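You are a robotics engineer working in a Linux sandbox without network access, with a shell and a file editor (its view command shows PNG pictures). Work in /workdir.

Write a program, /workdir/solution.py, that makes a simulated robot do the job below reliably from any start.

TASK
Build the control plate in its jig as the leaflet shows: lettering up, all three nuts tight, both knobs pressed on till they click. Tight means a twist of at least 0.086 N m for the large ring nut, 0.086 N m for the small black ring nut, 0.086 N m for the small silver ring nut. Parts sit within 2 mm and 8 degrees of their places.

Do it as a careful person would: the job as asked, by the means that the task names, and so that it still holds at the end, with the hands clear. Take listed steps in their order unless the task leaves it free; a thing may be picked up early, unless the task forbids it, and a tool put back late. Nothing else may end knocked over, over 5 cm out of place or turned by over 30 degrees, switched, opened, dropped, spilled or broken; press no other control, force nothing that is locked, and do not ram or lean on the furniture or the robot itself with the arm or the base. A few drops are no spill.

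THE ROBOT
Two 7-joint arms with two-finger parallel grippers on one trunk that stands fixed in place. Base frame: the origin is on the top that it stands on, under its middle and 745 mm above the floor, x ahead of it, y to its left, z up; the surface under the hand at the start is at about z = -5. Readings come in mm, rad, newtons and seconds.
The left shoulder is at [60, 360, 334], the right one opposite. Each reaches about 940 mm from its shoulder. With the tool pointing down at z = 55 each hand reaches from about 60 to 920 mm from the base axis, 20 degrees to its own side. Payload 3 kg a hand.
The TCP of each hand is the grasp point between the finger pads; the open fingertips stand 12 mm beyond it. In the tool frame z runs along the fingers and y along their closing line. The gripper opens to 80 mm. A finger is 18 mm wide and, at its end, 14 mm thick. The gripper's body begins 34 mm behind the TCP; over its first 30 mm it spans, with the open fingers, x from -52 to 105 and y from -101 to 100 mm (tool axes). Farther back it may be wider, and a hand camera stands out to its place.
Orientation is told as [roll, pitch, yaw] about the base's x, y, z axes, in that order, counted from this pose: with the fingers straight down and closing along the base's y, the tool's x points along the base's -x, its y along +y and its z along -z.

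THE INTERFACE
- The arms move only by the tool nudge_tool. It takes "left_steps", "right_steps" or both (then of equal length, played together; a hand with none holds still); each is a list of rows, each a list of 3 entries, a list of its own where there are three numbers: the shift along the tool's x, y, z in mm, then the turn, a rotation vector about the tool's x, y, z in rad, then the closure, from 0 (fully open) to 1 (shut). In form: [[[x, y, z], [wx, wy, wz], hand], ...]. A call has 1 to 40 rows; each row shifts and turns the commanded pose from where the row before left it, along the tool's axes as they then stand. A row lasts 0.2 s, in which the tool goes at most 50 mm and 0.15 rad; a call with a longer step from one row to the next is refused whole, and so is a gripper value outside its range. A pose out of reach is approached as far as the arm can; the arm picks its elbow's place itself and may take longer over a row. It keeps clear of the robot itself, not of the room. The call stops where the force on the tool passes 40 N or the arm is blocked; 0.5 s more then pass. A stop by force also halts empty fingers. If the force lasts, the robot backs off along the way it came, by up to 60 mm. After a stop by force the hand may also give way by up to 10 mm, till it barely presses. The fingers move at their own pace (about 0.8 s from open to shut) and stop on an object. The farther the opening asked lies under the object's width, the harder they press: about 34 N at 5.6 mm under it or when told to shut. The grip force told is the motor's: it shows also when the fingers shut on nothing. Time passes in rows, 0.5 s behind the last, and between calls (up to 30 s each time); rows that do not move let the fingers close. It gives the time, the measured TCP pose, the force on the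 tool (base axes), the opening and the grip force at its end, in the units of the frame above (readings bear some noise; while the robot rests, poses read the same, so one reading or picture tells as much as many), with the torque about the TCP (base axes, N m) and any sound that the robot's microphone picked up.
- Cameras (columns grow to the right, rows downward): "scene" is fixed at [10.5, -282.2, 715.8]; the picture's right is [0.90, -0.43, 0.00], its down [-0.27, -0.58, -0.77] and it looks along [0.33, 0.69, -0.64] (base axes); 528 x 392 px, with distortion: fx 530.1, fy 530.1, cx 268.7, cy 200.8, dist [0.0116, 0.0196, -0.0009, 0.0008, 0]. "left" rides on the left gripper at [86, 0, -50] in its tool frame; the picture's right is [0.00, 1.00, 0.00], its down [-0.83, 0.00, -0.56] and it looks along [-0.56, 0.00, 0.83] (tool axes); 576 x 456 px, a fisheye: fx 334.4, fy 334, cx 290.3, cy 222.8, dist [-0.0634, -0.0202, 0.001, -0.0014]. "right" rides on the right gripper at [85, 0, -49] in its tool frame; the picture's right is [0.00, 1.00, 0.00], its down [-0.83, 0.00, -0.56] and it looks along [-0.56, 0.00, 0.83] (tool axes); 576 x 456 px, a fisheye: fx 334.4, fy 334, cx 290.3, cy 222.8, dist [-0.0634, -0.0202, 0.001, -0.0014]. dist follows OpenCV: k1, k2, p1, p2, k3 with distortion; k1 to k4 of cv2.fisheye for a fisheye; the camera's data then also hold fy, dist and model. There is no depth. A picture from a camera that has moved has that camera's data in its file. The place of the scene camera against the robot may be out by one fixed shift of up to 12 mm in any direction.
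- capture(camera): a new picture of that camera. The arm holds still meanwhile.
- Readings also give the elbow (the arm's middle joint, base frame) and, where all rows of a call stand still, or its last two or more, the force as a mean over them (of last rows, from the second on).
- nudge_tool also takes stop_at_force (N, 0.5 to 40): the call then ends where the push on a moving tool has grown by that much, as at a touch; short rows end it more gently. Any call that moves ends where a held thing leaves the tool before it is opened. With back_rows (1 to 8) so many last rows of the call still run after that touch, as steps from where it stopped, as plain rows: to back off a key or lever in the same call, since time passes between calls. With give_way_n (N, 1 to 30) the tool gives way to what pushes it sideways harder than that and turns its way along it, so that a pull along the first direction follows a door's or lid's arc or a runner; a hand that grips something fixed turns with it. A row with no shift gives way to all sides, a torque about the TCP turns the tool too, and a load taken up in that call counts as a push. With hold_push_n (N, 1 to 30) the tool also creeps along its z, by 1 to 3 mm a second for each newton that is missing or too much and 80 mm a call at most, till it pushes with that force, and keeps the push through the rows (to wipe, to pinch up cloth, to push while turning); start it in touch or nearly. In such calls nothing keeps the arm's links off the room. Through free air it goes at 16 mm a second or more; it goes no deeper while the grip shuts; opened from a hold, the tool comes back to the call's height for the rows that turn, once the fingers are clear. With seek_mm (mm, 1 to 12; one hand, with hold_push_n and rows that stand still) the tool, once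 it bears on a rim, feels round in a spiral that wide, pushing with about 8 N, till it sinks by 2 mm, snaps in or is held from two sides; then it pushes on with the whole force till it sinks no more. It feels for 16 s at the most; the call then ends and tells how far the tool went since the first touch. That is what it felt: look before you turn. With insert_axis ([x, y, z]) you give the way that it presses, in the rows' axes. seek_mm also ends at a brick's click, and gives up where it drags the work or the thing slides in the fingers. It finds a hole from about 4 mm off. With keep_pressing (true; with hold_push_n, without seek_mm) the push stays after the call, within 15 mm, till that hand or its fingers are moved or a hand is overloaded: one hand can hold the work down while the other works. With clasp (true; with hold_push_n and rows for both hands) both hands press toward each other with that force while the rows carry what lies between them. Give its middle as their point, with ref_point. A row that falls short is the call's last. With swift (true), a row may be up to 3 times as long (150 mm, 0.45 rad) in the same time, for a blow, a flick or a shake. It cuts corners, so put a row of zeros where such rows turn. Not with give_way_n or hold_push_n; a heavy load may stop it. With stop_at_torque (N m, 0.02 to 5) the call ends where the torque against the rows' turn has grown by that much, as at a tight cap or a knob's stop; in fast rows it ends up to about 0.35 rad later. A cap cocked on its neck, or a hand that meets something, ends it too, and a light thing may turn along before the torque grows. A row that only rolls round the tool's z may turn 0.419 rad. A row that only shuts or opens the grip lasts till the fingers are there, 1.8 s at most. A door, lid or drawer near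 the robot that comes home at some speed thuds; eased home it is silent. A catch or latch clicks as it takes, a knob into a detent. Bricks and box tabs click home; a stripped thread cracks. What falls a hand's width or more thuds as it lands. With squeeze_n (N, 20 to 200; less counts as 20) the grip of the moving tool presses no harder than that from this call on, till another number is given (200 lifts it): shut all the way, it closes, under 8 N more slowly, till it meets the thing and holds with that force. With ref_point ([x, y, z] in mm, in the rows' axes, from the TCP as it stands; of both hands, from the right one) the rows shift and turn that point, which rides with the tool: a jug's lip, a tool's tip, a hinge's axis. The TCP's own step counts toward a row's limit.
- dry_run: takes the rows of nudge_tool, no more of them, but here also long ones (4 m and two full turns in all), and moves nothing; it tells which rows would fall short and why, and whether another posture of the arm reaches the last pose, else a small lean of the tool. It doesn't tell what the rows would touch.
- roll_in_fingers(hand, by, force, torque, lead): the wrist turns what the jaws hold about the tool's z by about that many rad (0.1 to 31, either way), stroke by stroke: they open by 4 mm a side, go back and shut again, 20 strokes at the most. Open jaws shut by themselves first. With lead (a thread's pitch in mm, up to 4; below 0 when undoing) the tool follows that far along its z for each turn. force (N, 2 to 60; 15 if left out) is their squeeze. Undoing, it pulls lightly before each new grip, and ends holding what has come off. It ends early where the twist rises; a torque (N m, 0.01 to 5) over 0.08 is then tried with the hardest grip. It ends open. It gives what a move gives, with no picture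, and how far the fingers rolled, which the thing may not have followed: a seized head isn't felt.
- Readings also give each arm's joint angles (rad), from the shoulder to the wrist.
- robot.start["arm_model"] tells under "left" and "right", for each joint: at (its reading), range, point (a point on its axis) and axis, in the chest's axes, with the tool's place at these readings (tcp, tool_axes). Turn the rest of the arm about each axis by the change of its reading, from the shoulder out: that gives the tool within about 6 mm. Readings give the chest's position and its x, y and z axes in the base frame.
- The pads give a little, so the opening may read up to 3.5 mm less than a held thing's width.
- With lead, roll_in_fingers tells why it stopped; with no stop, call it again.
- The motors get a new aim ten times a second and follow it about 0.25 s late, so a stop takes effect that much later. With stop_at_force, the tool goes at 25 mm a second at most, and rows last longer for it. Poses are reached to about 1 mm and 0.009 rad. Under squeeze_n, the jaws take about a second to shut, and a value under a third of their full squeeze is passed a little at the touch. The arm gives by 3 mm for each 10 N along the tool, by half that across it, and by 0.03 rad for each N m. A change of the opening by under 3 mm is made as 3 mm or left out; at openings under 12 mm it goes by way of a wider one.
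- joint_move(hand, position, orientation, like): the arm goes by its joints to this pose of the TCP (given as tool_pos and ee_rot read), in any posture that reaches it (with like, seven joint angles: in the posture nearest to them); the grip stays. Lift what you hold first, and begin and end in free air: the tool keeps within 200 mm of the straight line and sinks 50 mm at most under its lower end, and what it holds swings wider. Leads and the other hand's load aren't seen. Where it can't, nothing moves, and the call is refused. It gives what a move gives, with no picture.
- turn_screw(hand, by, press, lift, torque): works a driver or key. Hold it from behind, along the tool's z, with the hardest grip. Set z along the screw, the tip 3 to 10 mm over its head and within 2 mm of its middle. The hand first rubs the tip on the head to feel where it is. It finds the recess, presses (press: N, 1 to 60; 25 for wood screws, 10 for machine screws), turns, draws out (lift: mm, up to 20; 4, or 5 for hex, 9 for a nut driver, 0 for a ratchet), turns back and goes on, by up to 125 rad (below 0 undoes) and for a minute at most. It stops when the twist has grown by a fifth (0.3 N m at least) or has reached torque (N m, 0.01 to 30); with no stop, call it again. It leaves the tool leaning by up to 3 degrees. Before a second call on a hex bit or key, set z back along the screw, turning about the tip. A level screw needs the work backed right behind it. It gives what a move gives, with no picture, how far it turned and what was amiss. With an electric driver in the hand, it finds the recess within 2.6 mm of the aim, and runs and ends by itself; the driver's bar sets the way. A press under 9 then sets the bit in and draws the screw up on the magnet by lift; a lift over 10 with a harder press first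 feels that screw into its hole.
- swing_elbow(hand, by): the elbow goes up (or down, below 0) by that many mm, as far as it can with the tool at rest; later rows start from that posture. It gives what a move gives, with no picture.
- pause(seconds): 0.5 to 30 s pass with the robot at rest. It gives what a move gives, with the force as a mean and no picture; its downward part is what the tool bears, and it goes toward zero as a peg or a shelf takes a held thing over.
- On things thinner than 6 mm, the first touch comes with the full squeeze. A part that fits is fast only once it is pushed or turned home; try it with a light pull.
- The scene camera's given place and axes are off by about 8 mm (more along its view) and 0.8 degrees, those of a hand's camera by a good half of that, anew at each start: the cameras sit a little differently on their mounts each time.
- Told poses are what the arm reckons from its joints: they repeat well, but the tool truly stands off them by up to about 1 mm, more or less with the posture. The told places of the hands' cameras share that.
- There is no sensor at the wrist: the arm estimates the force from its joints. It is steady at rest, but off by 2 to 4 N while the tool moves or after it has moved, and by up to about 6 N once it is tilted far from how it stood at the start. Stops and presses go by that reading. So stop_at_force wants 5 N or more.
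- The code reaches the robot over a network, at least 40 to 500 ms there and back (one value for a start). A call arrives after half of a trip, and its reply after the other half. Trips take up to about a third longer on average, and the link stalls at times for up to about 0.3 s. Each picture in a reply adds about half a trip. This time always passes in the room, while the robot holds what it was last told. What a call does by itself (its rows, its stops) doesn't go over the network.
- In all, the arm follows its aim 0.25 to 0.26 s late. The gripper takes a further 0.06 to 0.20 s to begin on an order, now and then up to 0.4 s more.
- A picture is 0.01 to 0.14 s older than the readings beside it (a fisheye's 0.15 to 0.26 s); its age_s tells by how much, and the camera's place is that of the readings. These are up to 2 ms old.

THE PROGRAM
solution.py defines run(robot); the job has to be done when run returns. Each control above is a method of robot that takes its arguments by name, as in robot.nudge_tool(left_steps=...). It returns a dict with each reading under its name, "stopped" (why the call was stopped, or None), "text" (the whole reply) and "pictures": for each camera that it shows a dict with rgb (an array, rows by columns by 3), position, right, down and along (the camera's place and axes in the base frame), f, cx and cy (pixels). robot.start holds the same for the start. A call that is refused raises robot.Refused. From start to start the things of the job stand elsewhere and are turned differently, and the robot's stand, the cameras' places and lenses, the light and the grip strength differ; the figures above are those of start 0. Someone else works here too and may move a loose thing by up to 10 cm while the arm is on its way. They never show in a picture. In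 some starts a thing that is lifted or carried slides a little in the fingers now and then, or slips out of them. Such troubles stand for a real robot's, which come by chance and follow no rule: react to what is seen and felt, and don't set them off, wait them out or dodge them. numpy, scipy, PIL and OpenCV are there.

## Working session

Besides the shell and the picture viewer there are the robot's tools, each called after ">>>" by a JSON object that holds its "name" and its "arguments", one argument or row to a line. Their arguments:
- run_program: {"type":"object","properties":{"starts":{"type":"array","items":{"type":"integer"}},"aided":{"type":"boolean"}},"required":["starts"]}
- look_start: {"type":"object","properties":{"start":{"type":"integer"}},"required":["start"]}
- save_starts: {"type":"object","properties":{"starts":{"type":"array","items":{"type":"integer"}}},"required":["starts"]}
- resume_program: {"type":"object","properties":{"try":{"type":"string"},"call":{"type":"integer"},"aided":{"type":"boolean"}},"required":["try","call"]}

Start 0 reads:
time_s: 0.0
left_tool_pos: [313.8, 422.3, 357.5]
left_ee_rot: [0.0, 0.0, 0.0]
left_ft_force: [0.0, 0.0, 0.0]
left_ft_torque: [0.0, 0.0, 0.0]
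left_opening: 80.0
left_finger_force: 0.0
left_joint angles: [0.082, -1.026, -0.262, 2.796, -0.229, 1.361, -0.007]
left_elbow: [-166.1, 400.0, 566.0]
right_tool_pos: [647.5, 24.8, 275.8]
right_ee_rot: [0.002, 0.002, -0.002]
right_ft_force: [0.0, 0.0, 0.0]
right_ft_torque: [0.0, 0.0, 0.0]
right_opening: 80.0
right_finger_force: 0.1
right_joint angles: [0.517, 0.529, 0.08, 1.466, -0.042, 1.148, 0.606]
right_elbow: [256.9, -240.9, 565.0]
chest position: [0.0, -0.1, 333.9]
chest axes: [[1.0, 0.0, 0.0], [0.0, 1.0, 0.0], [0.0, 0.0, 1.0]]
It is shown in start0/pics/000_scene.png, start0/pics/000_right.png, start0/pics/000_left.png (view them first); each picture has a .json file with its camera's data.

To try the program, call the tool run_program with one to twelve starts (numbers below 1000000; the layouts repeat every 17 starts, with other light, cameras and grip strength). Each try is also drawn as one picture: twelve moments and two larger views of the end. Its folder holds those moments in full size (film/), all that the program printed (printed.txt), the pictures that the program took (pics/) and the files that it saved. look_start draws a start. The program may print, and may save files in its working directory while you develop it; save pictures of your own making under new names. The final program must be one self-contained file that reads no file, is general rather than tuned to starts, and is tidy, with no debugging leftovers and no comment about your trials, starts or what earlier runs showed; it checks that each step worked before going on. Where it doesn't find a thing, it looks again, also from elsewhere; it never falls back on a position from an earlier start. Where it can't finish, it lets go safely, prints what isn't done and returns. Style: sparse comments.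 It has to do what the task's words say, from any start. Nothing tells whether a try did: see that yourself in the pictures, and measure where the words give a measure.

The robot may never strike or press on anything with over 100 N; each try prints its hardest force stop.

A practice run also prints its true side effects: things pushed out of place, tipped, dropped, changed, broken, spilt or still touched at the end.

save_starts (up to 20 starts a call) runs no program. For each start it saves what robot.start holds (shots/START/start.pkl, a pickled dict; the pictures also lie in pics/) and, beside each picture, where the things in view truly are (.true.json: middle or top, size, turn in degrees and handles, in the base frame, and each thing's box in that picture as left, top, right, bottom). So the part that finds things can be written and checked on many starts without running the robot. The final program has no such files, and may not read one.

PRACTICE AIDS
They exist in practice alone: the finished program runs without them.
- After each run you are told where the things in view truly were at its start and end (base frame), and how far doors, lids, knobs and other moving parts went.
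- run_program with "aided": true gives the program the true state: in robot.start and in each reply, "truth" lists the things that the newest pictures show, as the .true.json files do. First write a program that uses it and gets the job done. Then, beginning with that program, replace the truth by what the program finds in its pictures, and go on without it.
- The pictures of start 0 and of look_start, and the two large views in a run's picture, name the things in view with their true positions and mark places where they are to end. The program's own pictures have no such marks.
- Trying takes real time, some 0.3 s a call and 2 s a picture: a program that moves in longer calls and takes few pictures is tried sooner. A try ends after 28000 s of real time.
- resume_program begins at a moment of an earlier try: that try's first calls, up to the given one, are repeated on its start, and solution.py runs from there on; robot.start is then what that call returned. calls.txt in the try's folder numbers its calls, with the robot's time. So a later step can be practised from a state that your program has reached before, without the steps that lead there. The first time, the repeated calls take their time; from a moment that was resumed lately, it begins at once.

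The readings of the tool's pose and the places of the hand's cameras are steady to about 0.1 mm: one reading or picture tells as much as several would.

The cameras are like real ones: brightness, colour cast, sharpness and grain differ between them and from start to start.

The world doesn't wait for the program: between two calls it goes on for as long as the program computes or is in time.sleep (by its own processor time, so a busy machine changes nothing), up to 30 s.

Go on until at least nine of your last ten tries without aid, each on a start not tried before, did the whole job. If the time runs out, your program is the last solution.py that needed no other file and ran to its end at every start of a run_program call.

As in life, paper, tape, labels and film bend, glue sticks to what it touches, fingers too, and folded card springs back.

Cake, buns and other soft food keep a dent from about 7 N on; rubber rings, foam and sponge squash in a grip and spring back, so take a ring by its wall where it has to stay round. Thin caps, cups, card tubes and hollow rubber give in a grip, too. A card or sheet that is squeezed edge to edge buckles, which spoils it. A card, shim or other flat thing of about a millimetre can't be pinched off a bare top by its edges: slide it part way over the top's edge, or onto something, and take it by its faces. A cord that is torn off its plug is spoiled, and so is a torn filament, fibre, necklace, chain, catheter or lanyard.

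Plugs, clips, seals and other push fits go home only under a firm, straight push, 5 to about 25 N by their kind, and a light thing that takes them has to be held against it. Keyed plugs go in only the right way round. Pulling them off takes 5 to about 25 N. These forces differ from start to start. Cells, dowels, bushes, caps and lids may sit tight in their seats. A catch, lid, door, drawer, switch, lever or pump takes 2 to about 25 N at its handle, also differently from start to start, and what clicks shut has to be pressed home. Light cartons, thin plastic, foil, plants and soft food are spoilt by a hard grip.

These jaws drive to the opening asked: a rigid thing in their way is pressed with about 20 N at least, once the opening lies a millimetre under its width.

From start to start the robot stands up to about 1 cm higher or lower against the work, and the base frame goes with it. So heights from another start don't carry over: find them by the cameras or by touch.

```bash
cd /workdir; ls -laR . | head -50; cat start0/pics/*.json; nproc; free -g; python3 -c "import cv2,scipy,numpy;print(cv2.__version__,scipy.__version__,numpy.__version__)"
```

```text
.:
total 16
drwxr-xr-x  4 agent agent 4096 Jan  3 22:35 .
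drwxr-xr-x 22 root  root  4096 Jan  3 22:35 ..
drwxr-xr-x  2 agent agent 4096 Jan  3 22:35 pics
drwxr-xr-x  3 agent agent 4096 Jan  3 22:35 start0

./pics:
total 8
drwxr-xr-x 2 agent agent 4096 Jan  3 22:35 .
drwxr-xr-x 4 agent agent 4096 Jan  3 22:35 ..

./start0:
total 12
drwxr-xr-x 3 agent agent 4096 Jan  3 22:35 .
drwxr-xr-x 4 agent agent 4096 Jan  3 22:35 ..
drwxr-xr-x 2 agent agent 4096 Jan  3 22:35 pics

./start0/pics:
total 1032
drwxr-xr-x 2 agent agent   4096 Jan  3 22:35 .
drwxr-xr-x 3 agent agent   4096 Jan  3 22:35 ..
-rw-r--r-- 1 agent agent    269 Jan  1  1970 000_left.json
-rw-r--r-- 1 agent agent 414586 Jan  1  1970 000_left.png
-rw-r--r-- 1 agent agent    267 Jan  1  1970 000_right.json
-rw-r--r-- 1 agent agent 337752 Jan  1  1970 000_right.png
-rw-r--r-- 1 agent agent    273 Jan  1  1970 000_scene.json
-rw-r--r-- 1 agent agent 274555 Jan  1  1970 000_scene.png
{"position": [227.2, 421.7, 408.7], "right": [0.0002, 1.0, 0.0006], "down": [0.8278, -0.0005, 0.5611], "along": [0.5611, 0.0004, -0.8278], "f": 334.4, "cx": 290.3, "cy": 222.8, "fy": 334.0, "dist": [-0.0634, -0.0202, 0.001, -0.0014], "model": "fisheye", "age_s": 0.214}{"position": [563.8, 24.8, 324.5], "right": [0.0021, 1.0, 0.002], "down": [0.8287, -0.0028, 0.5597], "along": [0.5597, 0.0005, -0.8287], "f": 334.4, "cx": 290.3, "cy": 222.8, "fy": 334.0, "dist": [-0.0634, -0.0202, 0.001, -0.0014], "model": "fisheye", "age_s": 0.168}{"position": [10.5, -282.2, 715.8], "right": [0.9042, -0.4272, 0.0], "down": [-0.2735, -0.5789, -0.7681], "along": [0.3281, 0.6945, -0.6403], "f": 530.1, "cx": 268.7, "cy": 200.8, "fy": 530.1, "dist": [0.0116, 0.0196, -0.0009, 0.0008, 0], "model": "radial", "age_s": 0.088}2
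               total        used        free      shared  buff/cache   available
Mem:               3           0           3           0           0           3
Swap:              0           0           0
4.12.0 1.16.1 2.3.5
```

View /workdir/start0/pics/000_scene.png

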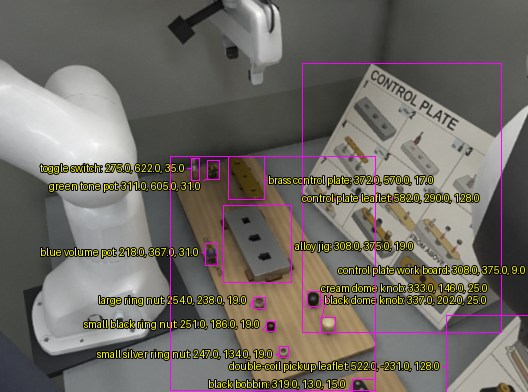

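View /workdir/start0/pics/000_right.png

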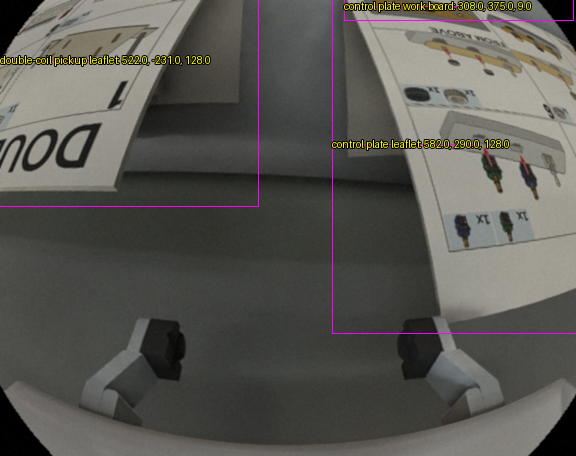

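View /workdir/start0/pics/000_left.png

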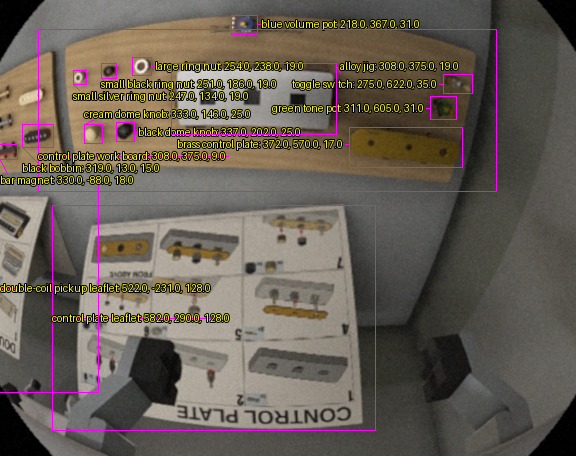

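>>> {"name": "save_starts", "arguments": {
  "starts": [0,1,2,3,4,5,6,7,8,9,10,11,12,13,14,15,16]
}}

```text
shots/0: start.pkl, pics/000_scene.true.json, pics/000_right.true.json, pics/000_left.true.json
shots/1: start.pkl, pics/000_scene.true.json, pics/000_right.true.json, pics/000_left.true.json
shots/2: start.pkl, pics/000_scene.true.json, pics/000_right.true.json, pics/000_left.true.json
shots/3: start.pkl, pics/000_scene.true.json, pics/000_right.true.json, pics/000_left.true.json
shots/4: start.pkl, pics/000_scene.true.json, pics/000_right.true.json, pics/000_left.true.json
shots/5: start.pkl, pics/000_scene.true.json, pics/000_right.true.json, pics/000_left.true.json
shots/6: start.pkl, pics/000_scene.true.json, pics/000_right.true.json, pics/000_left.true.json
shots/7: start.pkl, pics/000_scene.true.json, pics/000_right.true.json, pics/000_left.true.json
shots/8: start.pkl, pics/000_scene.true.json, pics/000_right.true.json, pics/000_left.true.json
shots/9: start.pkl, pics/000_scene.true.json, pics/000_right.true.json, pics/000_left.true.json
shots/10: start.pkl, pics/000_scene.true.json, pics/000_right.true.json, pics/000_left.true.json
shots/11: start.pkl, pics/000_scene.true.json, pics/000_right.true.json, pics/000_left.true.json
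shots/12: start.pkl, pics/000_scene.true.json, pics/000_right.true.json, pics/000_left.true.json
shots/13: start.pkl, pics/000_scene.true.json, pics/000_right.true.json, pics/000_left.true.json
shots/14: start.pkl, pics/000_scene.true.json, pics/000_right.true.json, pics/000_left.true.json
shots/15: start.pkl, pics/000_scene.true.json, pics/000_right.true.json, pics/000_left.true.json
shots/16: start.pkl, pics/000_scene.true.json, pics/000_right.true.json, pics/000_left.true.json
```

```bash
cd /workdir; ls shots/0/pics; cat shots/0/pics/000_left.true.json; echo; python3 -c "
import pickle
d=pickle.load(open('shots/0/start.pkl','rb'))
for k,v in d.items():
    if k=='pictures':
        for c,p in v.items(): print(c,{a:(b if a!='rgb' else b.shape) for a,b in p.items()})
    else: print(k,repr(v))
"
```

```text
000_left.json
000_left.png
000_left.true.json
000_right.json
000_right.png
000_right.true.json
000_scene.json
000_scene.png
000_scene.true.json
{"time_s": 0.0, "things": [{"name": "toggle switch", "centre": [275.0, 622.0, 35.0], "size": [17.0, 13.0, 52.0], "yaw": -94.0, "tilt": 0, "foot_top_z": [9.0, 62.0], "box": [443, 74, 472, 93]}, {"name": "blue volume pot", "centre": [218.0, 367.0, 31.0], "size": [18.0, 24.0, 44.0], "yaw": -11.0, "tilt": 0, "foot_top_z": [9.0, 54.0], "box": [231, 15, 257, 34]}, {"name": "green tone pot", "centre": [311.0, 605.0, 31.0], "size": [18.0, 24.0, 44.0], "yaw": 22.0, "tilt": 0, "foot_top_z": [9.0, 54.0], "box": [430, 96, 456, 119]}, {"name": "brass control plate", "centre": [372.0, 570.0, 17.0], "size": [156.0, 36.0, 2.0], "yaw": -94.0, "tilt": 0, "foot_top_z": [16.0, 18.0], "box": [349, 127, 462, 167]}, {"name": "large ring nut", "centre": [254.0, 238.0, 19.0], "size": [19.0, 18.0, 6.0], "yaw": -94.0, "tilt": 0, "foot_top_z": [16.0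, 22.0], "box": [132, 57, 151, 75]}, {"name": "small black ring nut", "centre": [251.0, 186.0, 19.0], "size": [15.0, 14.0, 6.0], "yaw": -94.0, "tilt": 0, "foot_top_z": [16.0, 22.0], "box": [101, 63, 116, 78]}, {"name": "black dome knob", "centre": [337.0, 202.0, 25.0], "size": [20.0, 19.0, 18.0], "yaw": -94.0, "tilt": 0, "foot_top_z": [16.0, 34.0], "box": [116, 122, 134, 141]}, {"name": "small silver ring nut", "centre": [247.0, 134.0, 19.0], "size": [15.0, 14.0, 6.0], "yaw": -94.0, "tilt": 0, "foot_top_z": [16.0, 22.0], "box": [73, 70, 86, 84]}, {"name": "cream dome knob", "centre": [333.0, 146.0, 25.0], "size": [20.0, 19.0, 18.0], "yaw": -94.0, "tilt": 0, "foot_top_z": [16.0, 34.0], "box": [84, 124, 102, 143]}, {"name": "control plate leaflet", "centre": [582.0, 290.0, 128.0], "size": [420.0, 193.0, 265.0], "yaw": -85.0, "tilt": 0, "foot_top_z": [-5.0, 260.0], "box": [52, 205, 375, 430]}, {"name": "alloy jig", "centre": [308.0, 375.0, 19.0], "size": [180.0, 70.0, 19.0], "yaw": -94.0, "tilt": 0, "foot_top_z": [9.0, 28.0], "box": [171, 63, 336, 134]}, {"name": "double-coil pickup leaflet", "centre": [522.0, -231.0, 128.0], "size": [420.0, 193.0, 265.0], "yaw": -94.0, "tilt": 0, "foot_top_z": [-5.0, 260.0], "box": [-44, 181, 98, 392]}, {"name": "control plate work board", "centre": [308.0, 375.0, 9.0], "size": [560.0, 200.0, 28.0], "yaw": -94.0, "tilt": 0, "foot_top_z": [-5.0, 23.0], "box": [38, 29, 496, 191]}, {"name": "black bobbin", "centre": [319.0, 13.0, 15.0], "size": [67.0, 18.0, 12.0], "yaw": -94.0, "tilt": 0, "foot_top_z": [9.0, 21.0], "box": [22, 124, 53, 147]}, {"name": "bar magnet", "centre": [330.0, -88.0, 18.0], "size": [60.0, 12.0, 3.0], "yaw": -94.0, "tilt": 0, "foot_top_z": [16.0, 19.0], "box": [-2, 144, 17, 159]}]}
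stopped None
text 'time_s: 0.0\nleft_tool_pos: [313.8, 422.3, 357.5]\nleft_ee_rot: [0.0, 0.0, 0.0]\nleft_ft_force: [0.0, 0.0, 0.0]\nleft_ft_torque: [0.0, 0.0, 0.0]\nleft_opening: 80.0\nleft_finger_force: 0.0\nleft_joint angles: [0.082, -1.026, -0.262, 2.796, -0.229, 1.361, -0.007]\nleft_elbow: [-166.1, 400.0, 566.0]\nright_tool_pos: [647.5, 24.8, 275.8]\nright_ee_rot: [0.002, 0.002, -0.002]\nright_ft_force: [0.0, 0.0, 0.0]\nright_ft_torque: [0.0, 0.0, 0.0]\nright_opening: 80.0\nright_finger_force: 0.1\nright_joint angles: [0.517, 0.529, 0.08, 1.466, -0.042, 1.148, 0.606]\nright_elbow: [256.9, -240.9, 565.0]\nchest position: [0.0, -0.1, 333.9]\nchest axes: [[1.0, 0.0, 0.0], [0.0, 1.0, 0.0], [0.0, 0.0, 1.0]]'
time_s 0.0
left_tool_pos [313.8, 422.3, 357.5]
left_ee_rot [0.0, 0.0, 0.0]
left_ft_force [0.0, 0.0, 0.0]
left_ft_torque [0.0, 0.0, 0.0]
left_opening 80.0
left_finger_force 0.0
left_joint angles [0.082, -1.026, -0.262, 2.796, -0.229, 1.361, -0.007]
left_elbow [-166.1, 400.0, 566.0]
right_tool_pos [647.5, 24.8, 275.8]
right_ee_rot [0.002, 0.002, -0.002]
right_ft_force [0.0, 0.0, 0.0]
right_ft_torque [0.0, 0.0, 0.0]
right_opening 80.0
right_finger_force 0.1
right_joint angles [0.517, 0.529, 0.08, 1.466, -0.042, 1.148, 0.606]
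right_elbow [256.9, -240.9, 565.0]
chest position [0.0, -0.1, 333.9]
chest axes [[1.0, 0.0, 0.0], [0.0, 1.0, 0.0], [0.0, 0.0, 1.0]]
scene {'position': array([  10.5, -282.2,  715.8]), 'right': array([ 0.9042, -0.4272,  0.    ]), 'down': array([-0.2735, -0.5789, -0.7681]), 'along': array([ 0.3281,  0.6945, -0.6403]), 'f': 530.1, 'cx': 268.7, 'cy': 200.8, 'fy': 530.1, 'dist': array([ 0.0116,  0.0196, -0.0009,  0.0008,  0.    ]), 'model': 'radial', 'age_s': 0.088, 'rgb': (392, 528, 3)}
right {'position': array([563.8,  24.8, 324.5]), 'right': array([0.0021, 1.    , 0.002 ]), 'down': array([ 0.8287, -0.0028,  0.5597]), 'along': array([ 5.597e-01,  5.000e-04, -8.287e-01]), 'f': 334.4, 'cx': 290.3, 'cy': 222.8, 'fy': 334.0, 'dist': array([-0.0634, -0.0202,  0.001 , -0.0014]), 'model': 'fisheye', 'age_s': 0.168, 'rgb': (456, 576, 3)}
left {'position': array([227.2, 421.7, 408.7]), 'right': array([2.e-04, 1.e+00, 6.e-04]), 'down': array([ 8.278e-01, -5.000e-04,  5.611e-01]), 'along': array([ 5.611e-01,  4.000e-04, -8.278e-01]), 'f': 334.4, 'cx': 290.3, 'cy': 222.8, 'fy': 334.0, 'dist': array([-0.0634, -0.0202,  0.001 , -0.0014]), 'model': 'fisheye', 'age_s': 0.214, 'rgb': (456, 576, 3)}
arm_model {'left': {'at': [0.08255, -1.02573, -0.26232, 2.79672, -0.22864, 1.36101, -0.00716], 'range': [[-2.86234, 2.86234], [-1.72788, 1.72788], [-2.86234, 2.86234], [0.10472, 3.03687], [-2.86234, 2.86234], [-0.57596, 3.12414], [-3.64774, 2.07694]], 'point': [[60.0, 360.0, 0.0], [60.0, 360.0, 0.0], [-209.3, 382.3, 163.9], [-166.4, 400.2, 232.0], [225.8, 421.7, 230.5], [225.8, 421.7, 230.5], [313.8, 422.4, 123.4]], 'axis': [[0.0, 0.0, -1.0], [0.0825, 0.9966, 0.0], [0.8522, -0.0706, -0.5185], [-0.0543, 0.9736, -0.2217], [-0.978, -0.007, 0.2087], [-0.0072, 1.0, -0.0001], [0.0004, 0.0001, 1.0]], 'slides':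 [False, False, False, False, False, False, False], 'tcp': [313.7, 422.3, 23.4], 'tool_axes': [[-1.0, 0.0, 0.0004], [0.0, 1.0, -0.0001], [-0.0004, -0.0001, -1.0]]}, 'right': {'at': [0.51574, 0.52901, 0.08116, 1.46643, -0.04241, 1.14878, 0.60493], 'range': [[-2.86234, 2.86234], [-1.72788, 1.72788], [-2.86234, 2.86234], [0.10472, 3.03687], [-2.86234, 2.86234], [-0.57596, 3.12414], [-3.64774, 2.07694]], 'point': [[60.0, -360.0, 0.0], [60.0, -360.0, 0.0], [198.7, -281.3, 272.8], [257.2, -240.5, 231.3], [575.3, -25.4, 148.9], [575.3, -25.4, 148.9], [647.6, 24.7, 41.8]], 'axis': [[0.0, 0.0, 1.0], [-0.4932, 0.8699, 0.0], [0.439, 0.2489, 0.8633], [-0.5524, 0.8326, 0.0409], [0.7504, 0.5181, -0.4104], [-0.5673, 0.8235, 0.0022], [-0.002, 0.0013, -1.0]], 'slides': [False, False, False, False, False, False, False], 'tcp': [647.4, 24.8, -58.2], 'tool_axes': [[-1.0, 0.0017, 0.002], [0.0017, 1.0, 0.0013], [-0.002, 0.0013, -1.0]]}}
```

```bash
cd /workdir; mkdir -p tmp; python3 -c "
import pickle,numpy as np,cv2
for cam in ['scene','left','right']:
    ims=[]
    for s in range(17):
        d=pickle.load(open(f'shots/{s}/start.pkl','rb'))
        im=d['pictures'][cam]['rgb'][:,:,::-1].copy()
        cv2.putText(im,str(s),(5,25),0,1,(0,255,255),2)
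        ims.append(im)
        if cam=='scene': print(s,im.shape,d['left_tool_pos'],d['left_ee_rot'],d['right_tool_pos'],d['right_ee_rot'],d['pictures'][cam]['position'],d['pictures'][cam]['along'])
    ims.append(ims[0]*0)
    cv2.imwrite(f'tmp/{cam}_a.png',np.vstack([np.hstack(ims[i:i+3]) for i in (0,3,6)]))
    cv2.imwrite(f'tmp/{cam}_b.png',np.vstack([np.hstack(ims[i:i+3]) for i in (9,12,15)]))
"
```

```text
0 (392, 528, 3) [313.8, 422.3, 357.5] [0.0, 0.0, 0.0] [647.5, 24.8, 275.8] [0.002, 0.002, -0.002] [  10.5 -282.2  715.8] [ 0.3281  0.6945 -0.6403]
1 (392, 528, 3) [463.6, 486.1, 292.4] [0.0, 0.0, 0.0] [515.0, 18.8, 282.2] [0.0, 0.0, -0.002] [ 103.9 -244.7  812.4] [ 0.1603  0.6459 -0.7464]
2 (392, 528, 3) [286.4, 391.5, 362.2] [0.0, 0.0, 0.002] [557.0, 54.1, 292.8] [0.0, 0.0, 0.001] [-149.1 -275.1  673.1] [ 0.5435  0.5588 -0.6264]
3 (392, 528, 3) [437.5, 490.9, 284.4] [0.0, 0.0, -0.001] [617.6, 28.1, 290.9] [0.0, 0.0, 0.0] [-109.  -168.4  788. ] [ 0.4903  0.4735 -0.7317]
4 (392, 528, 3) [156.8, 652.0, 337.3] [-0.002, 0.0, 0.003] [554.7, 72.4, 310.5] [0.0, 0.0, 0.0] [-1412.4 -1620.   1089.6] [ 0.5704  0.7513 -0.332 ]
5 (392, 528, 3) [435.7, 512.1, 338.0] [-0.002, -0.004, 0.002] [484.7, 0.4, 357.0] [0.0, 0.0, 0.0] [ -37.6 -147.6  896.7] [ 0.2913  0.5559 -0.7785]
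6 (392, 528, 3) [345.2, 488.1, 271.0] [0.0, 0.0, 0.0] [574.9, 113.9, 265.7] [0.0, 0.002, 0.0] [-152.   -65.5  740. ] [ 0.6128  0.4042 -0.679 ]
7 (392, 528, 3) [453.3, 488.5, 361.5] [0.002, -0.002, -0.002] [554.9, 72.0, 294.3] [-0.003, -0.001, 0.002] [  25.5   74.1 1010.5] [ 0.193   0.2028 -0.96  ]
8 (392, 528, 3) [350.6, 509.8, 346.5] [-0.003, -0.002, 0.004] [485.0, 15.0, 345.7] [-0.002, 0.0, 0.0] [-146.7 -161.3  799. ] [ 0.5431  0.4715 -0.6947]
9 (392, 528, 3) [325.1, 455.8, 298.2] [0.0, -0.002, 0.002] [479.3, 74.7, 250.8] [0.0, 0.0, 0.0] [-149.2 -258.4  628.9] [ 0.5558  0.5769 -0.5985]
10 (392, 528, 3) [367.8, 400.8, 351.5] [0.002, 0.002, 0.0] [484.1, 32.3, 319.3] [0.0, 0.0, 0.0] [-206.2 -275.6  558.9] [ 0.6526  0.5722 -0.4967]
11 (392, 528, 3) [373.0, 558.5, 245.7] [0.0, 0.0, 0.0] [551.6, 96.5, 332.5] [0.0, 0.0, 0.001] [-10.3  -8.6 888.8] [ 0.4002  0.3126 -0.8615]
12 (392, 528, 3) [446.2, 502.0, 352.5] [0.0, 0.0, 0.0] [532.2, 11.7, 246.7] [0.0, 0.0, 0.0] [-150.  -354.2  455.7] [ 0.5492  0.7638 -0.3392]
13 (392, 528, 3) [331.1, 467.4, 362.6] [0.002, 0.002, 0.0] [637.6, 52.8, 287.7] [0.0, 0.0, 0.0] [ -43.4 -312.8  744.6] [ 0.2908  0.6866 -0.6664]
14 (392, 528, 3) [340.4, 444.7, 308.4] [0.0, 0.0, 0.0] [557.1, 57.1, 350.0] [0.0, 0.0, -0.002] [ 47.8 131.5 994.5] [ 0.1654  0.2365 -0.9574]
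15 (392, 528, 3) [319.2, 489.1, 295.2] [0.0, -0.002, 0.002] [585.3, 65.3, 341.9] [0.0, 0.0, 0.0] [-195.4 -237.4  636.7] [ 0.6035  0.57   -0.5576]
16 (392, 528, 3) [365.6, 379.4, 250.5] [0.0, 0.0, 0.0] [573.1, 42.5, 266.8] [0.0, 0.0, 0.0] [ -54.9 -254.5  731.6] [ 0.3254  0.6118 -0.721 ]
```

View /workdir/tmp/scene_a.png

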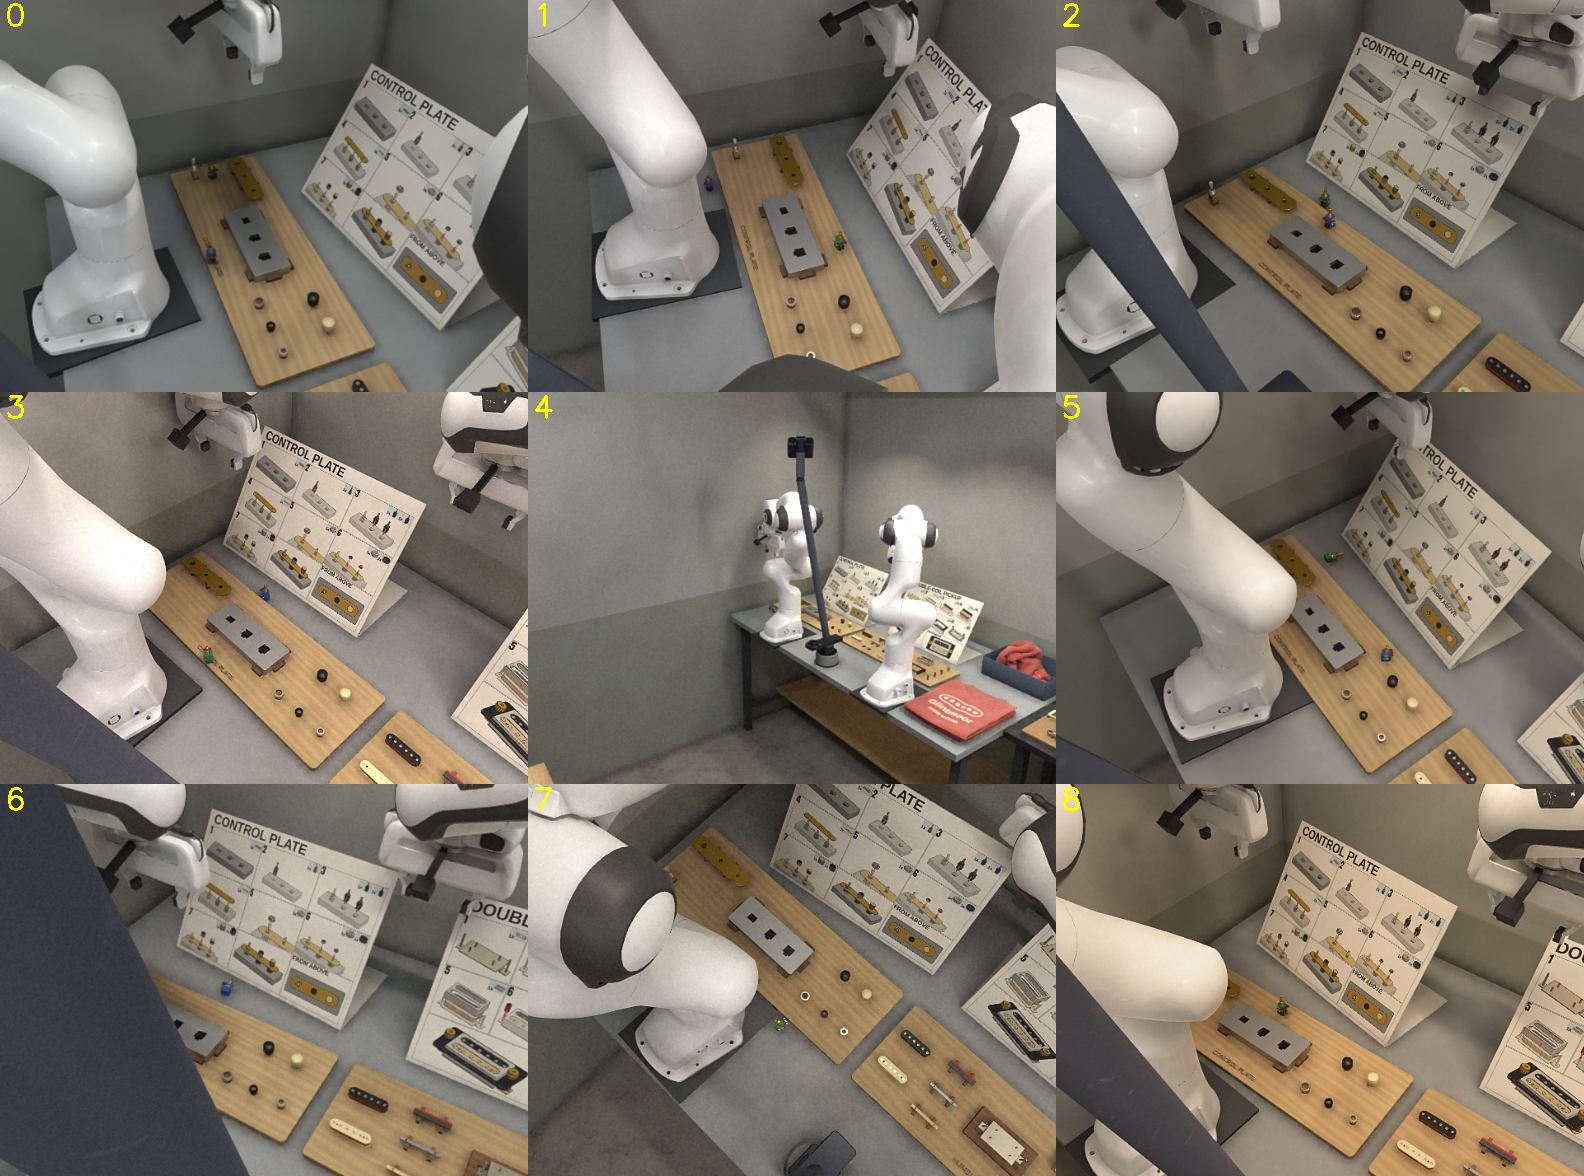

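View /workdir/tmp/left_a.png

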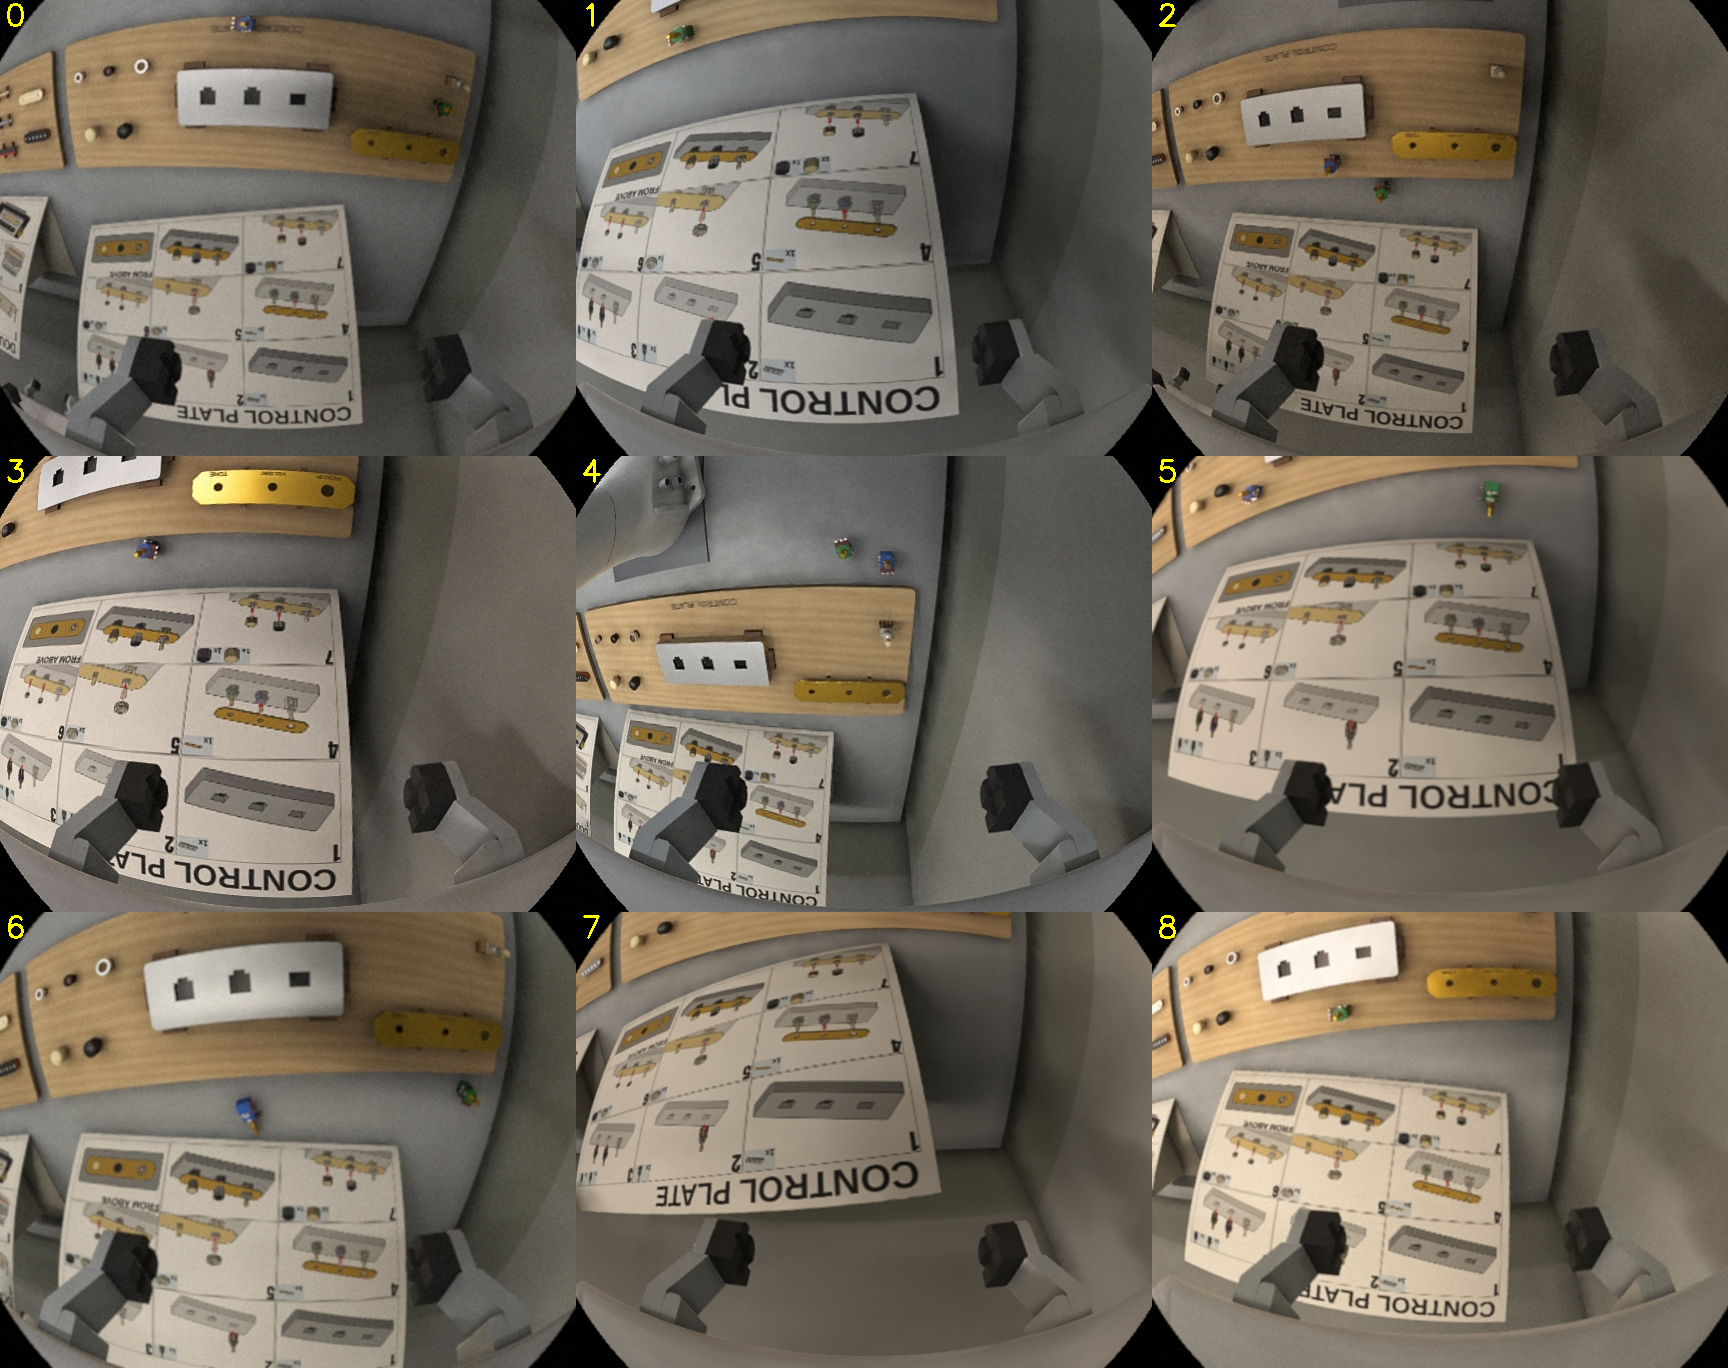

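```bash
cd /workdir; python3 -c "
import json,numpy as np
names=['control plate work board','alloy jig','toggle switch','blue volume pot','green tone pot','control plate','large ring nut','small black ring nut','small silver ring nut','black dome knob','cream dome knob','control plate leaflet']
alln=set()
for s in range(17):
    T={}
    for c in ['scene','left','right']:
        for t in json.load(open(f'shots/{s}/pics/000_{c}.true.json'))['things']: T[t['name']]=t
    alln|=set(T)
    b=T['control plate work board']; a=np.radians(b['yaw']); R=np.array([[np.cos(a),np.sin(a)],[-np.sin(a),np.cos(a)]])
    o=f'{s} board {b[\"centre\"]} {b[\"yaw\"]} {b[\"foot_top_z\"]}:'
    for n,t in sorted(T.items()):
        if n in names[1:] or n.endswith('control plate'):
            p=R@(np.array(t['centre'][:2])-b['centre'][:2])
            o+=f' {n[:7]}..{n[-3:]}({p[0]:.0f},{p[1]:.0f},{(t[\"yaw\"]-b[\"yaw\"]+180)%360-180:.0f}'+(f',T{t[\"tilt\"]}' if t['tilt'] else '')+')'
    print(o)
print(alln)
"
```

```text
0 board [308.0, 375.0, 9.0] -94.0 [-5.0, 23.0]: alloy j..jig(0,0,0) black d..nob(171,41,0) blue vo..pot(14,-89,83) brass c..ate(-199,50,0) control..let(66,279,9) cream d..nob(227,41,0) green t..pot(-230,-13,116) large r..nut(140,-44,0) small b..nut(193,-44,0) small s..nut(245,-44,0) toggle ..tch(-244,-50,0)Traceback (most recent call last):
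  File "<string>", line 10, in <module>
    b=T['control plate work board']; a=np.radians(b['yaw']); R=np.array([[np.cos(a),np.sin(a)],[-np.sin(a),np.cos(a)]])
      ~^^^^^^^^^^^^^^^^^^^^^^^^^^^^
KeyError: 'control plate work board'
```

```bash
cd /workdir; python3 -c "
import json,numpy as np
alln=set()
for s in range(17):
    T={}
    for c in ['scene','left','right']:
        for t in json.load(open(f'shots/{s}/pics/000_{c}.true.json'))['things']: T[t['name']]=t
    alln|=set(T)
    b=T['alloy jig']; a=np.radians(b['yaw']); R=np.array([[np.cos(a),np.sin(a)],[-np.sin(a),np.cos(a)]])
    o=f'{s} jig {b[\"centre\"]} {b[\"yaw\"]}:'
    for n,t in sorted(T.items()):
        if any(k in n for k in ['pot','toggle','ring nut','dome','control plate']) and 'board' not in n:
            p=R@(np.array(t['centre'][:2])-b['centre'][:2])
            ab=''.join(w[0] for w in n.split())
            o+=f' {ab}({p[0]:.0f},{p[1]:.0f},{(t[\"yaw\"]-b[\"yaw\"]+180)%360-180:.0f}'+(f',T{t[\"tilt\"]}' if t['tilt'] else '')+')'
    print(o)
    for n in ['blue volume pot','green tone pot','toggle switch']:
        if n in T: print('     ',{k:v for k,v in T[n].items() if k!='box'}) if T[n]['tilt'] else print('     ',n,T[n]['centre'],T[n]['yaw'])
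print(alln)
"
```

```text
0 jig [308.0, 375.0, 19.0] -94.0: bdk(171,41,0) bvp(14,-89,83) bcp(-199,50,0) cpl(66,279,9) cdk(227,41,0) gtp(-230,-13,116) lrn(140,-44,0) sbrn(193,-44,0) ssrn(245,-44,0) ts(-244,-50,0)
      blue volume pot [218.0, 367.0, 31.0] -11.0
      green tone pot [311.0, 605.0, 31.0] 22.0
      toggle switch [275.0, 622.0, 35.0] -94.0
1 jig [270.0, 341.0, 20.0] -87.0: bdk(170,41,0) bvp(-180,-125,59) bcp(-199,49,0) cpl(16,288,2) cdk(226,41,0) gtp(52,79,100) lrn(141,-44,0) sbrn(193,-44,0) ssrn(244,-44,0) ts(-244,-50,0)
      blue volume pot [136.0, 514.0, 19.0] -28.0
      green tone pot [352.0, 293.0, 33.0] 13.0
      toggle switch [207.0, 582.0, 37.0] -87.0
2 jig [294.0, 208.0, 24.0] -91.0: bdk(170,41,0) bvp(-40,68,2) bcp(-199,49,0) cpl(-25,272,-3) cdk(226,42,0) gtp(-103,116,19) lrn(141,-44,0) sbrn(193,-44,0) ssrn(245,-43,0) ts(-244,-52,0)
      blue volume pot [363.0, 247.0, 36.0] -89.0
      green tone pot [412.0, 309.0, 22.0] -72.0
      toggle switch [246.0, 453.0, 40.0] -91.0
3 jig [297.0, 281.0, 14.0] -93.0: bdk(169,39,0) bvp(-70,113,-105) bcp(-199,50,0) cpl(-68,263,2) cdk(225,39,0) gtp(-15,-89,-121) lrn(140,-46,0) sbrn(192,-46,0) ssrn(244,-46,0) ts(-246,-50,0)
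      blue volume pot [414.0, 345.0, 13.0] 162.0
      green tone pot [209.0, 301.0, 27.0] 146.0
      toggle switch [260.0, 529.0, 31.0] -93.0
4 jig [296.0, 434.0, 20.0] -91.0: bdk(170,40,0) bvp(-243,-131,-175) bcp(-199,51,0) cpl(42,228,-3) cdk(226,40,0) gtp(-192,-148,15) lrn(140,-45,0) sbrn(192,-45,0) ssrn(244,-45,0) ts(-245,-49,0)
      blue volume pot [169.0, 679.0, 18.0] 94.0
      green tone pot [151.0, 629.0, 18.0] -76.0
      toggle switch [251.0, 680.0, 36.0] -91.0
5 jig [242.0, 381.0, 18.0] -83.0: bdk(170,40,0) bvp(119,68,146) bcp(-199,51,0) cpl(3,275,-6) cdk(226,40,0) gtp(-164,143,-111,T90) lrn(140,-45,0) sbrn(192,-46,0) ssrn(243,-46,0) ts(-246,-49,0)
      blue volume pot [324.0, 271.0, 31.0] 63.0
      {'name': 'green tone pot', 'centre': [364.0, 561.0, 3.0], 'size': [18.0, 24.0, 44.0], 'yaw': 166.0, 'tilt': 90, 'foot_top_z': [-5.0, 12.0]}
      toggle switch [163.0, 619.0, 35.0] -83.0
6 jig [302.0, 449.0, 15.0] -88.0: bdk(170,41,0) bvp(4,151,119,T90) bcp(-199,49,0) cpl(51,278,-5) cdk(226,41,0) gtp(-244,126,164) lrn(141,-44,0) sbrn(193,-44,0) ssrn(245,-44,0) ts(-245,-51,0)
      {'name': 'blue volume pot', 'centre': [453.0, 450.0, 1.0], 'size': [18.0, 24.0, 44.0], 'yaw': 31.0, 'tilt': 90, 'foot_top_z': [-8.0, 10.0]}
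      green tone pot [419.0, 697.0, 14.0] 76.0
      toggle switch [242.0, 692.0, 32.0] -88.0
7 jig [254.0, 387.0, 21.0] -87.0: bdk(171,39,0) bvp(-128,-122,163) bcp(-199,51,0) cpl(78,240,7) cdk(226,38,0) gtp(143,-119,160) lrn(140,-45,0) sbrn(192,-46,0) ssrn(244,-47,0) ts(-245,-48,0)
      blue volume pot [125.0, 508.0, 20.0] 76.0
      green tone pot [143.0, 238.0, 20.0] 73.0
      toggle switch [193.0, 629.0, 38.0] -87.0
8 jig [273.0, 365.0, 17.0] -87.0: bdk(169,40,0) bvp(-88,-138,167) bcp(-200,50,0) cpl(5,265,-10) cdk(225,40,0) gtp(-13,72,85) lrn(140,-44,0) sbrn(192,-44,0) ssrn(244,-44,0) ts(-245,-50,0)
      blue volume pot [131.0, 446.0, 16.0] 80.0
      green tone pot [344.0, 382.0, 30.0] -2.0
      toggle switch [210.0, 607.0, 34.0] -87.0
9 jig [290.0, 265.0, 20.0] -91.0: bdk(170,40,0) bvp(-131,-97,-81) bcp(-198,51,0) cpl(96,259,-14) cdk(226,40,0) gtp(118,85,-94) lrn(141,-46,0) sbrn(193,-46,0) ssrn(244,-46,0) ts(-245,-49,0)
      blue volume pot [195.0, 398.0, 32.0] -172.0
      green tone pot [373.0, 146.0, 32.0] 175.0
      toggle switch [245.0, 511.0, 36.0] -91.0
10 jig [308.0, 232.0, 18.0] -90.0: bdk(171,39,0) bvp(-0,-98,34) bcp(-198,51,0) cpl(-2,241,-5) cdk(227,39,0) gtp(-165,-4,-63) lrn(140,-46,0) sbrn(192,-46,0) ssrn(244,-46,0) ts(-245,-49,0)
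      blue volume pot [210.0, 232.0, 30.0] -56.0
      green tone pot [304.0, 397.0, 30.0] -153.0
      toggle switch [259.0, 477.0, 34.0] -90.0
11 jig [298.0, 416.0, 14.0] -91.0: bdk(169,41,0) bvp(-64,96,33) bcp(-200,50,0) cpl(60,277,8) cdk(225,41,0) gtp(-197,117,-150) lrn(140,-45,0) sbrn(192,-44,0) ssrn(244,-44,0) ts(-245,-51,0)
      blue volume pot [395.0, 478.0, 27.0] -58.0
      green tone pot [418.0, 611.0, 13.0] 119.0
      toggle switch [251.0, 662.0, 31.0] -91.0
12 jig [299.0, 408.0, 17.0] -91.0: bdk(170,41,0) bvp(68,99,179) bcp(-199,50,0) cpl(105,251,0) cdk(226,41,0) gtp(121,10,94) lrn(140,-45,0) sbrn(192,-45,0) ssrn(244,-44,0) ts(-245,-50,0)
      blue volume pot [397.0, 338.0, 29.0] 88.0
      green tone pot [307.0, 287.0, 29.0] 3.0
      toggle switch [253.0, 654.0, 33.0] -91.0
13 jig [304.0, 260.0, 23.0] -87.0: bdk(170,40,0) bvp(50,-61,165) bcp(-199,51,0) cpl(11,244,-3) cdk(226,39,0) gtp(-27,-132,-90) lrn(140,-45,0) sbrn(192,-45,0) ssrn(244,-46,0) ts(-245,-48,0)
      blue volume pot [246.0, 207.0, 36.0] 78.0
      green tone pot [171.0, 280.0, 22.0] -177.0
      toggle switch [243.0, 502.0, 40.0] -87.0
14 jig [271.0, 308.0, 20.0] -90.0: bdk(170,39,0) bvp(-191,131,-147) bcp(-199,52,0) cpl(14,299,-4) cdk(226,39,0) gtp(163,93,-173) lrn(140,-46,0) sbrn(192,-46,0) ssrn(244,-46,0) ts(-245,-48,0)
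      blue volume pot [402.0, 499.0, 19.0] 123.0
      green tone pot [364.0, 145.0, 33.0] 97.0
      toggle switch [223.0, 553.0, 37.0] -90.0
15 jig [265.0, 371.0, 23.0] -90.0: bdk(170,39,0) bvp(-44,-70,142) bcp(-199,52,0) cpl(-55,274,-1) cdk(226,39,0) gtp(-56,133,100) lrn(139,-46,0) sbrn(191,-46,0) ssrn(243,-46,0) ts(-246,-48,0)
      blue volume pot [195.0, 415.0, 36.0] 52.0
      green tone pot [398.0, 427.0, 22.0] 10.0
      toggle switch [217.0, 617.0, 40.0] -90.0
16 jig [336.0, 207.0, 16.0] -96.0: bdk(170,40,0) bvp(-125,-74,-71) bcp(-199,51,0) cpl(-67,254,-3) cdk(226,39,0) gtp(-66,-147,33) lrn(140,-46,0) sbrn(192,-45,0) ssrn(243,-46,0) ts(-245,-49,0)
      blue volume pot [275.0, 339.0, 29.0] -167.0
      green tone pot [197.0, 288.0, 15.0] -63.0
      toggle switch [313.0, 456.0, 33.0] -96.0
{'bar magnet', 'black bobbin', 'toggle switch', 'blue volume pot', 'green tone pot', 'brass control plate', 'large ring nut', 'black dome knob', 'small black ring nut', 'small silver ring nut', 'alloy jig', 'cream bobbin', 'cream dome knob', 'control plate work board', 'double-coil pickup leaflet', 'control plate leaflet', 'steel keeper bar'}
```

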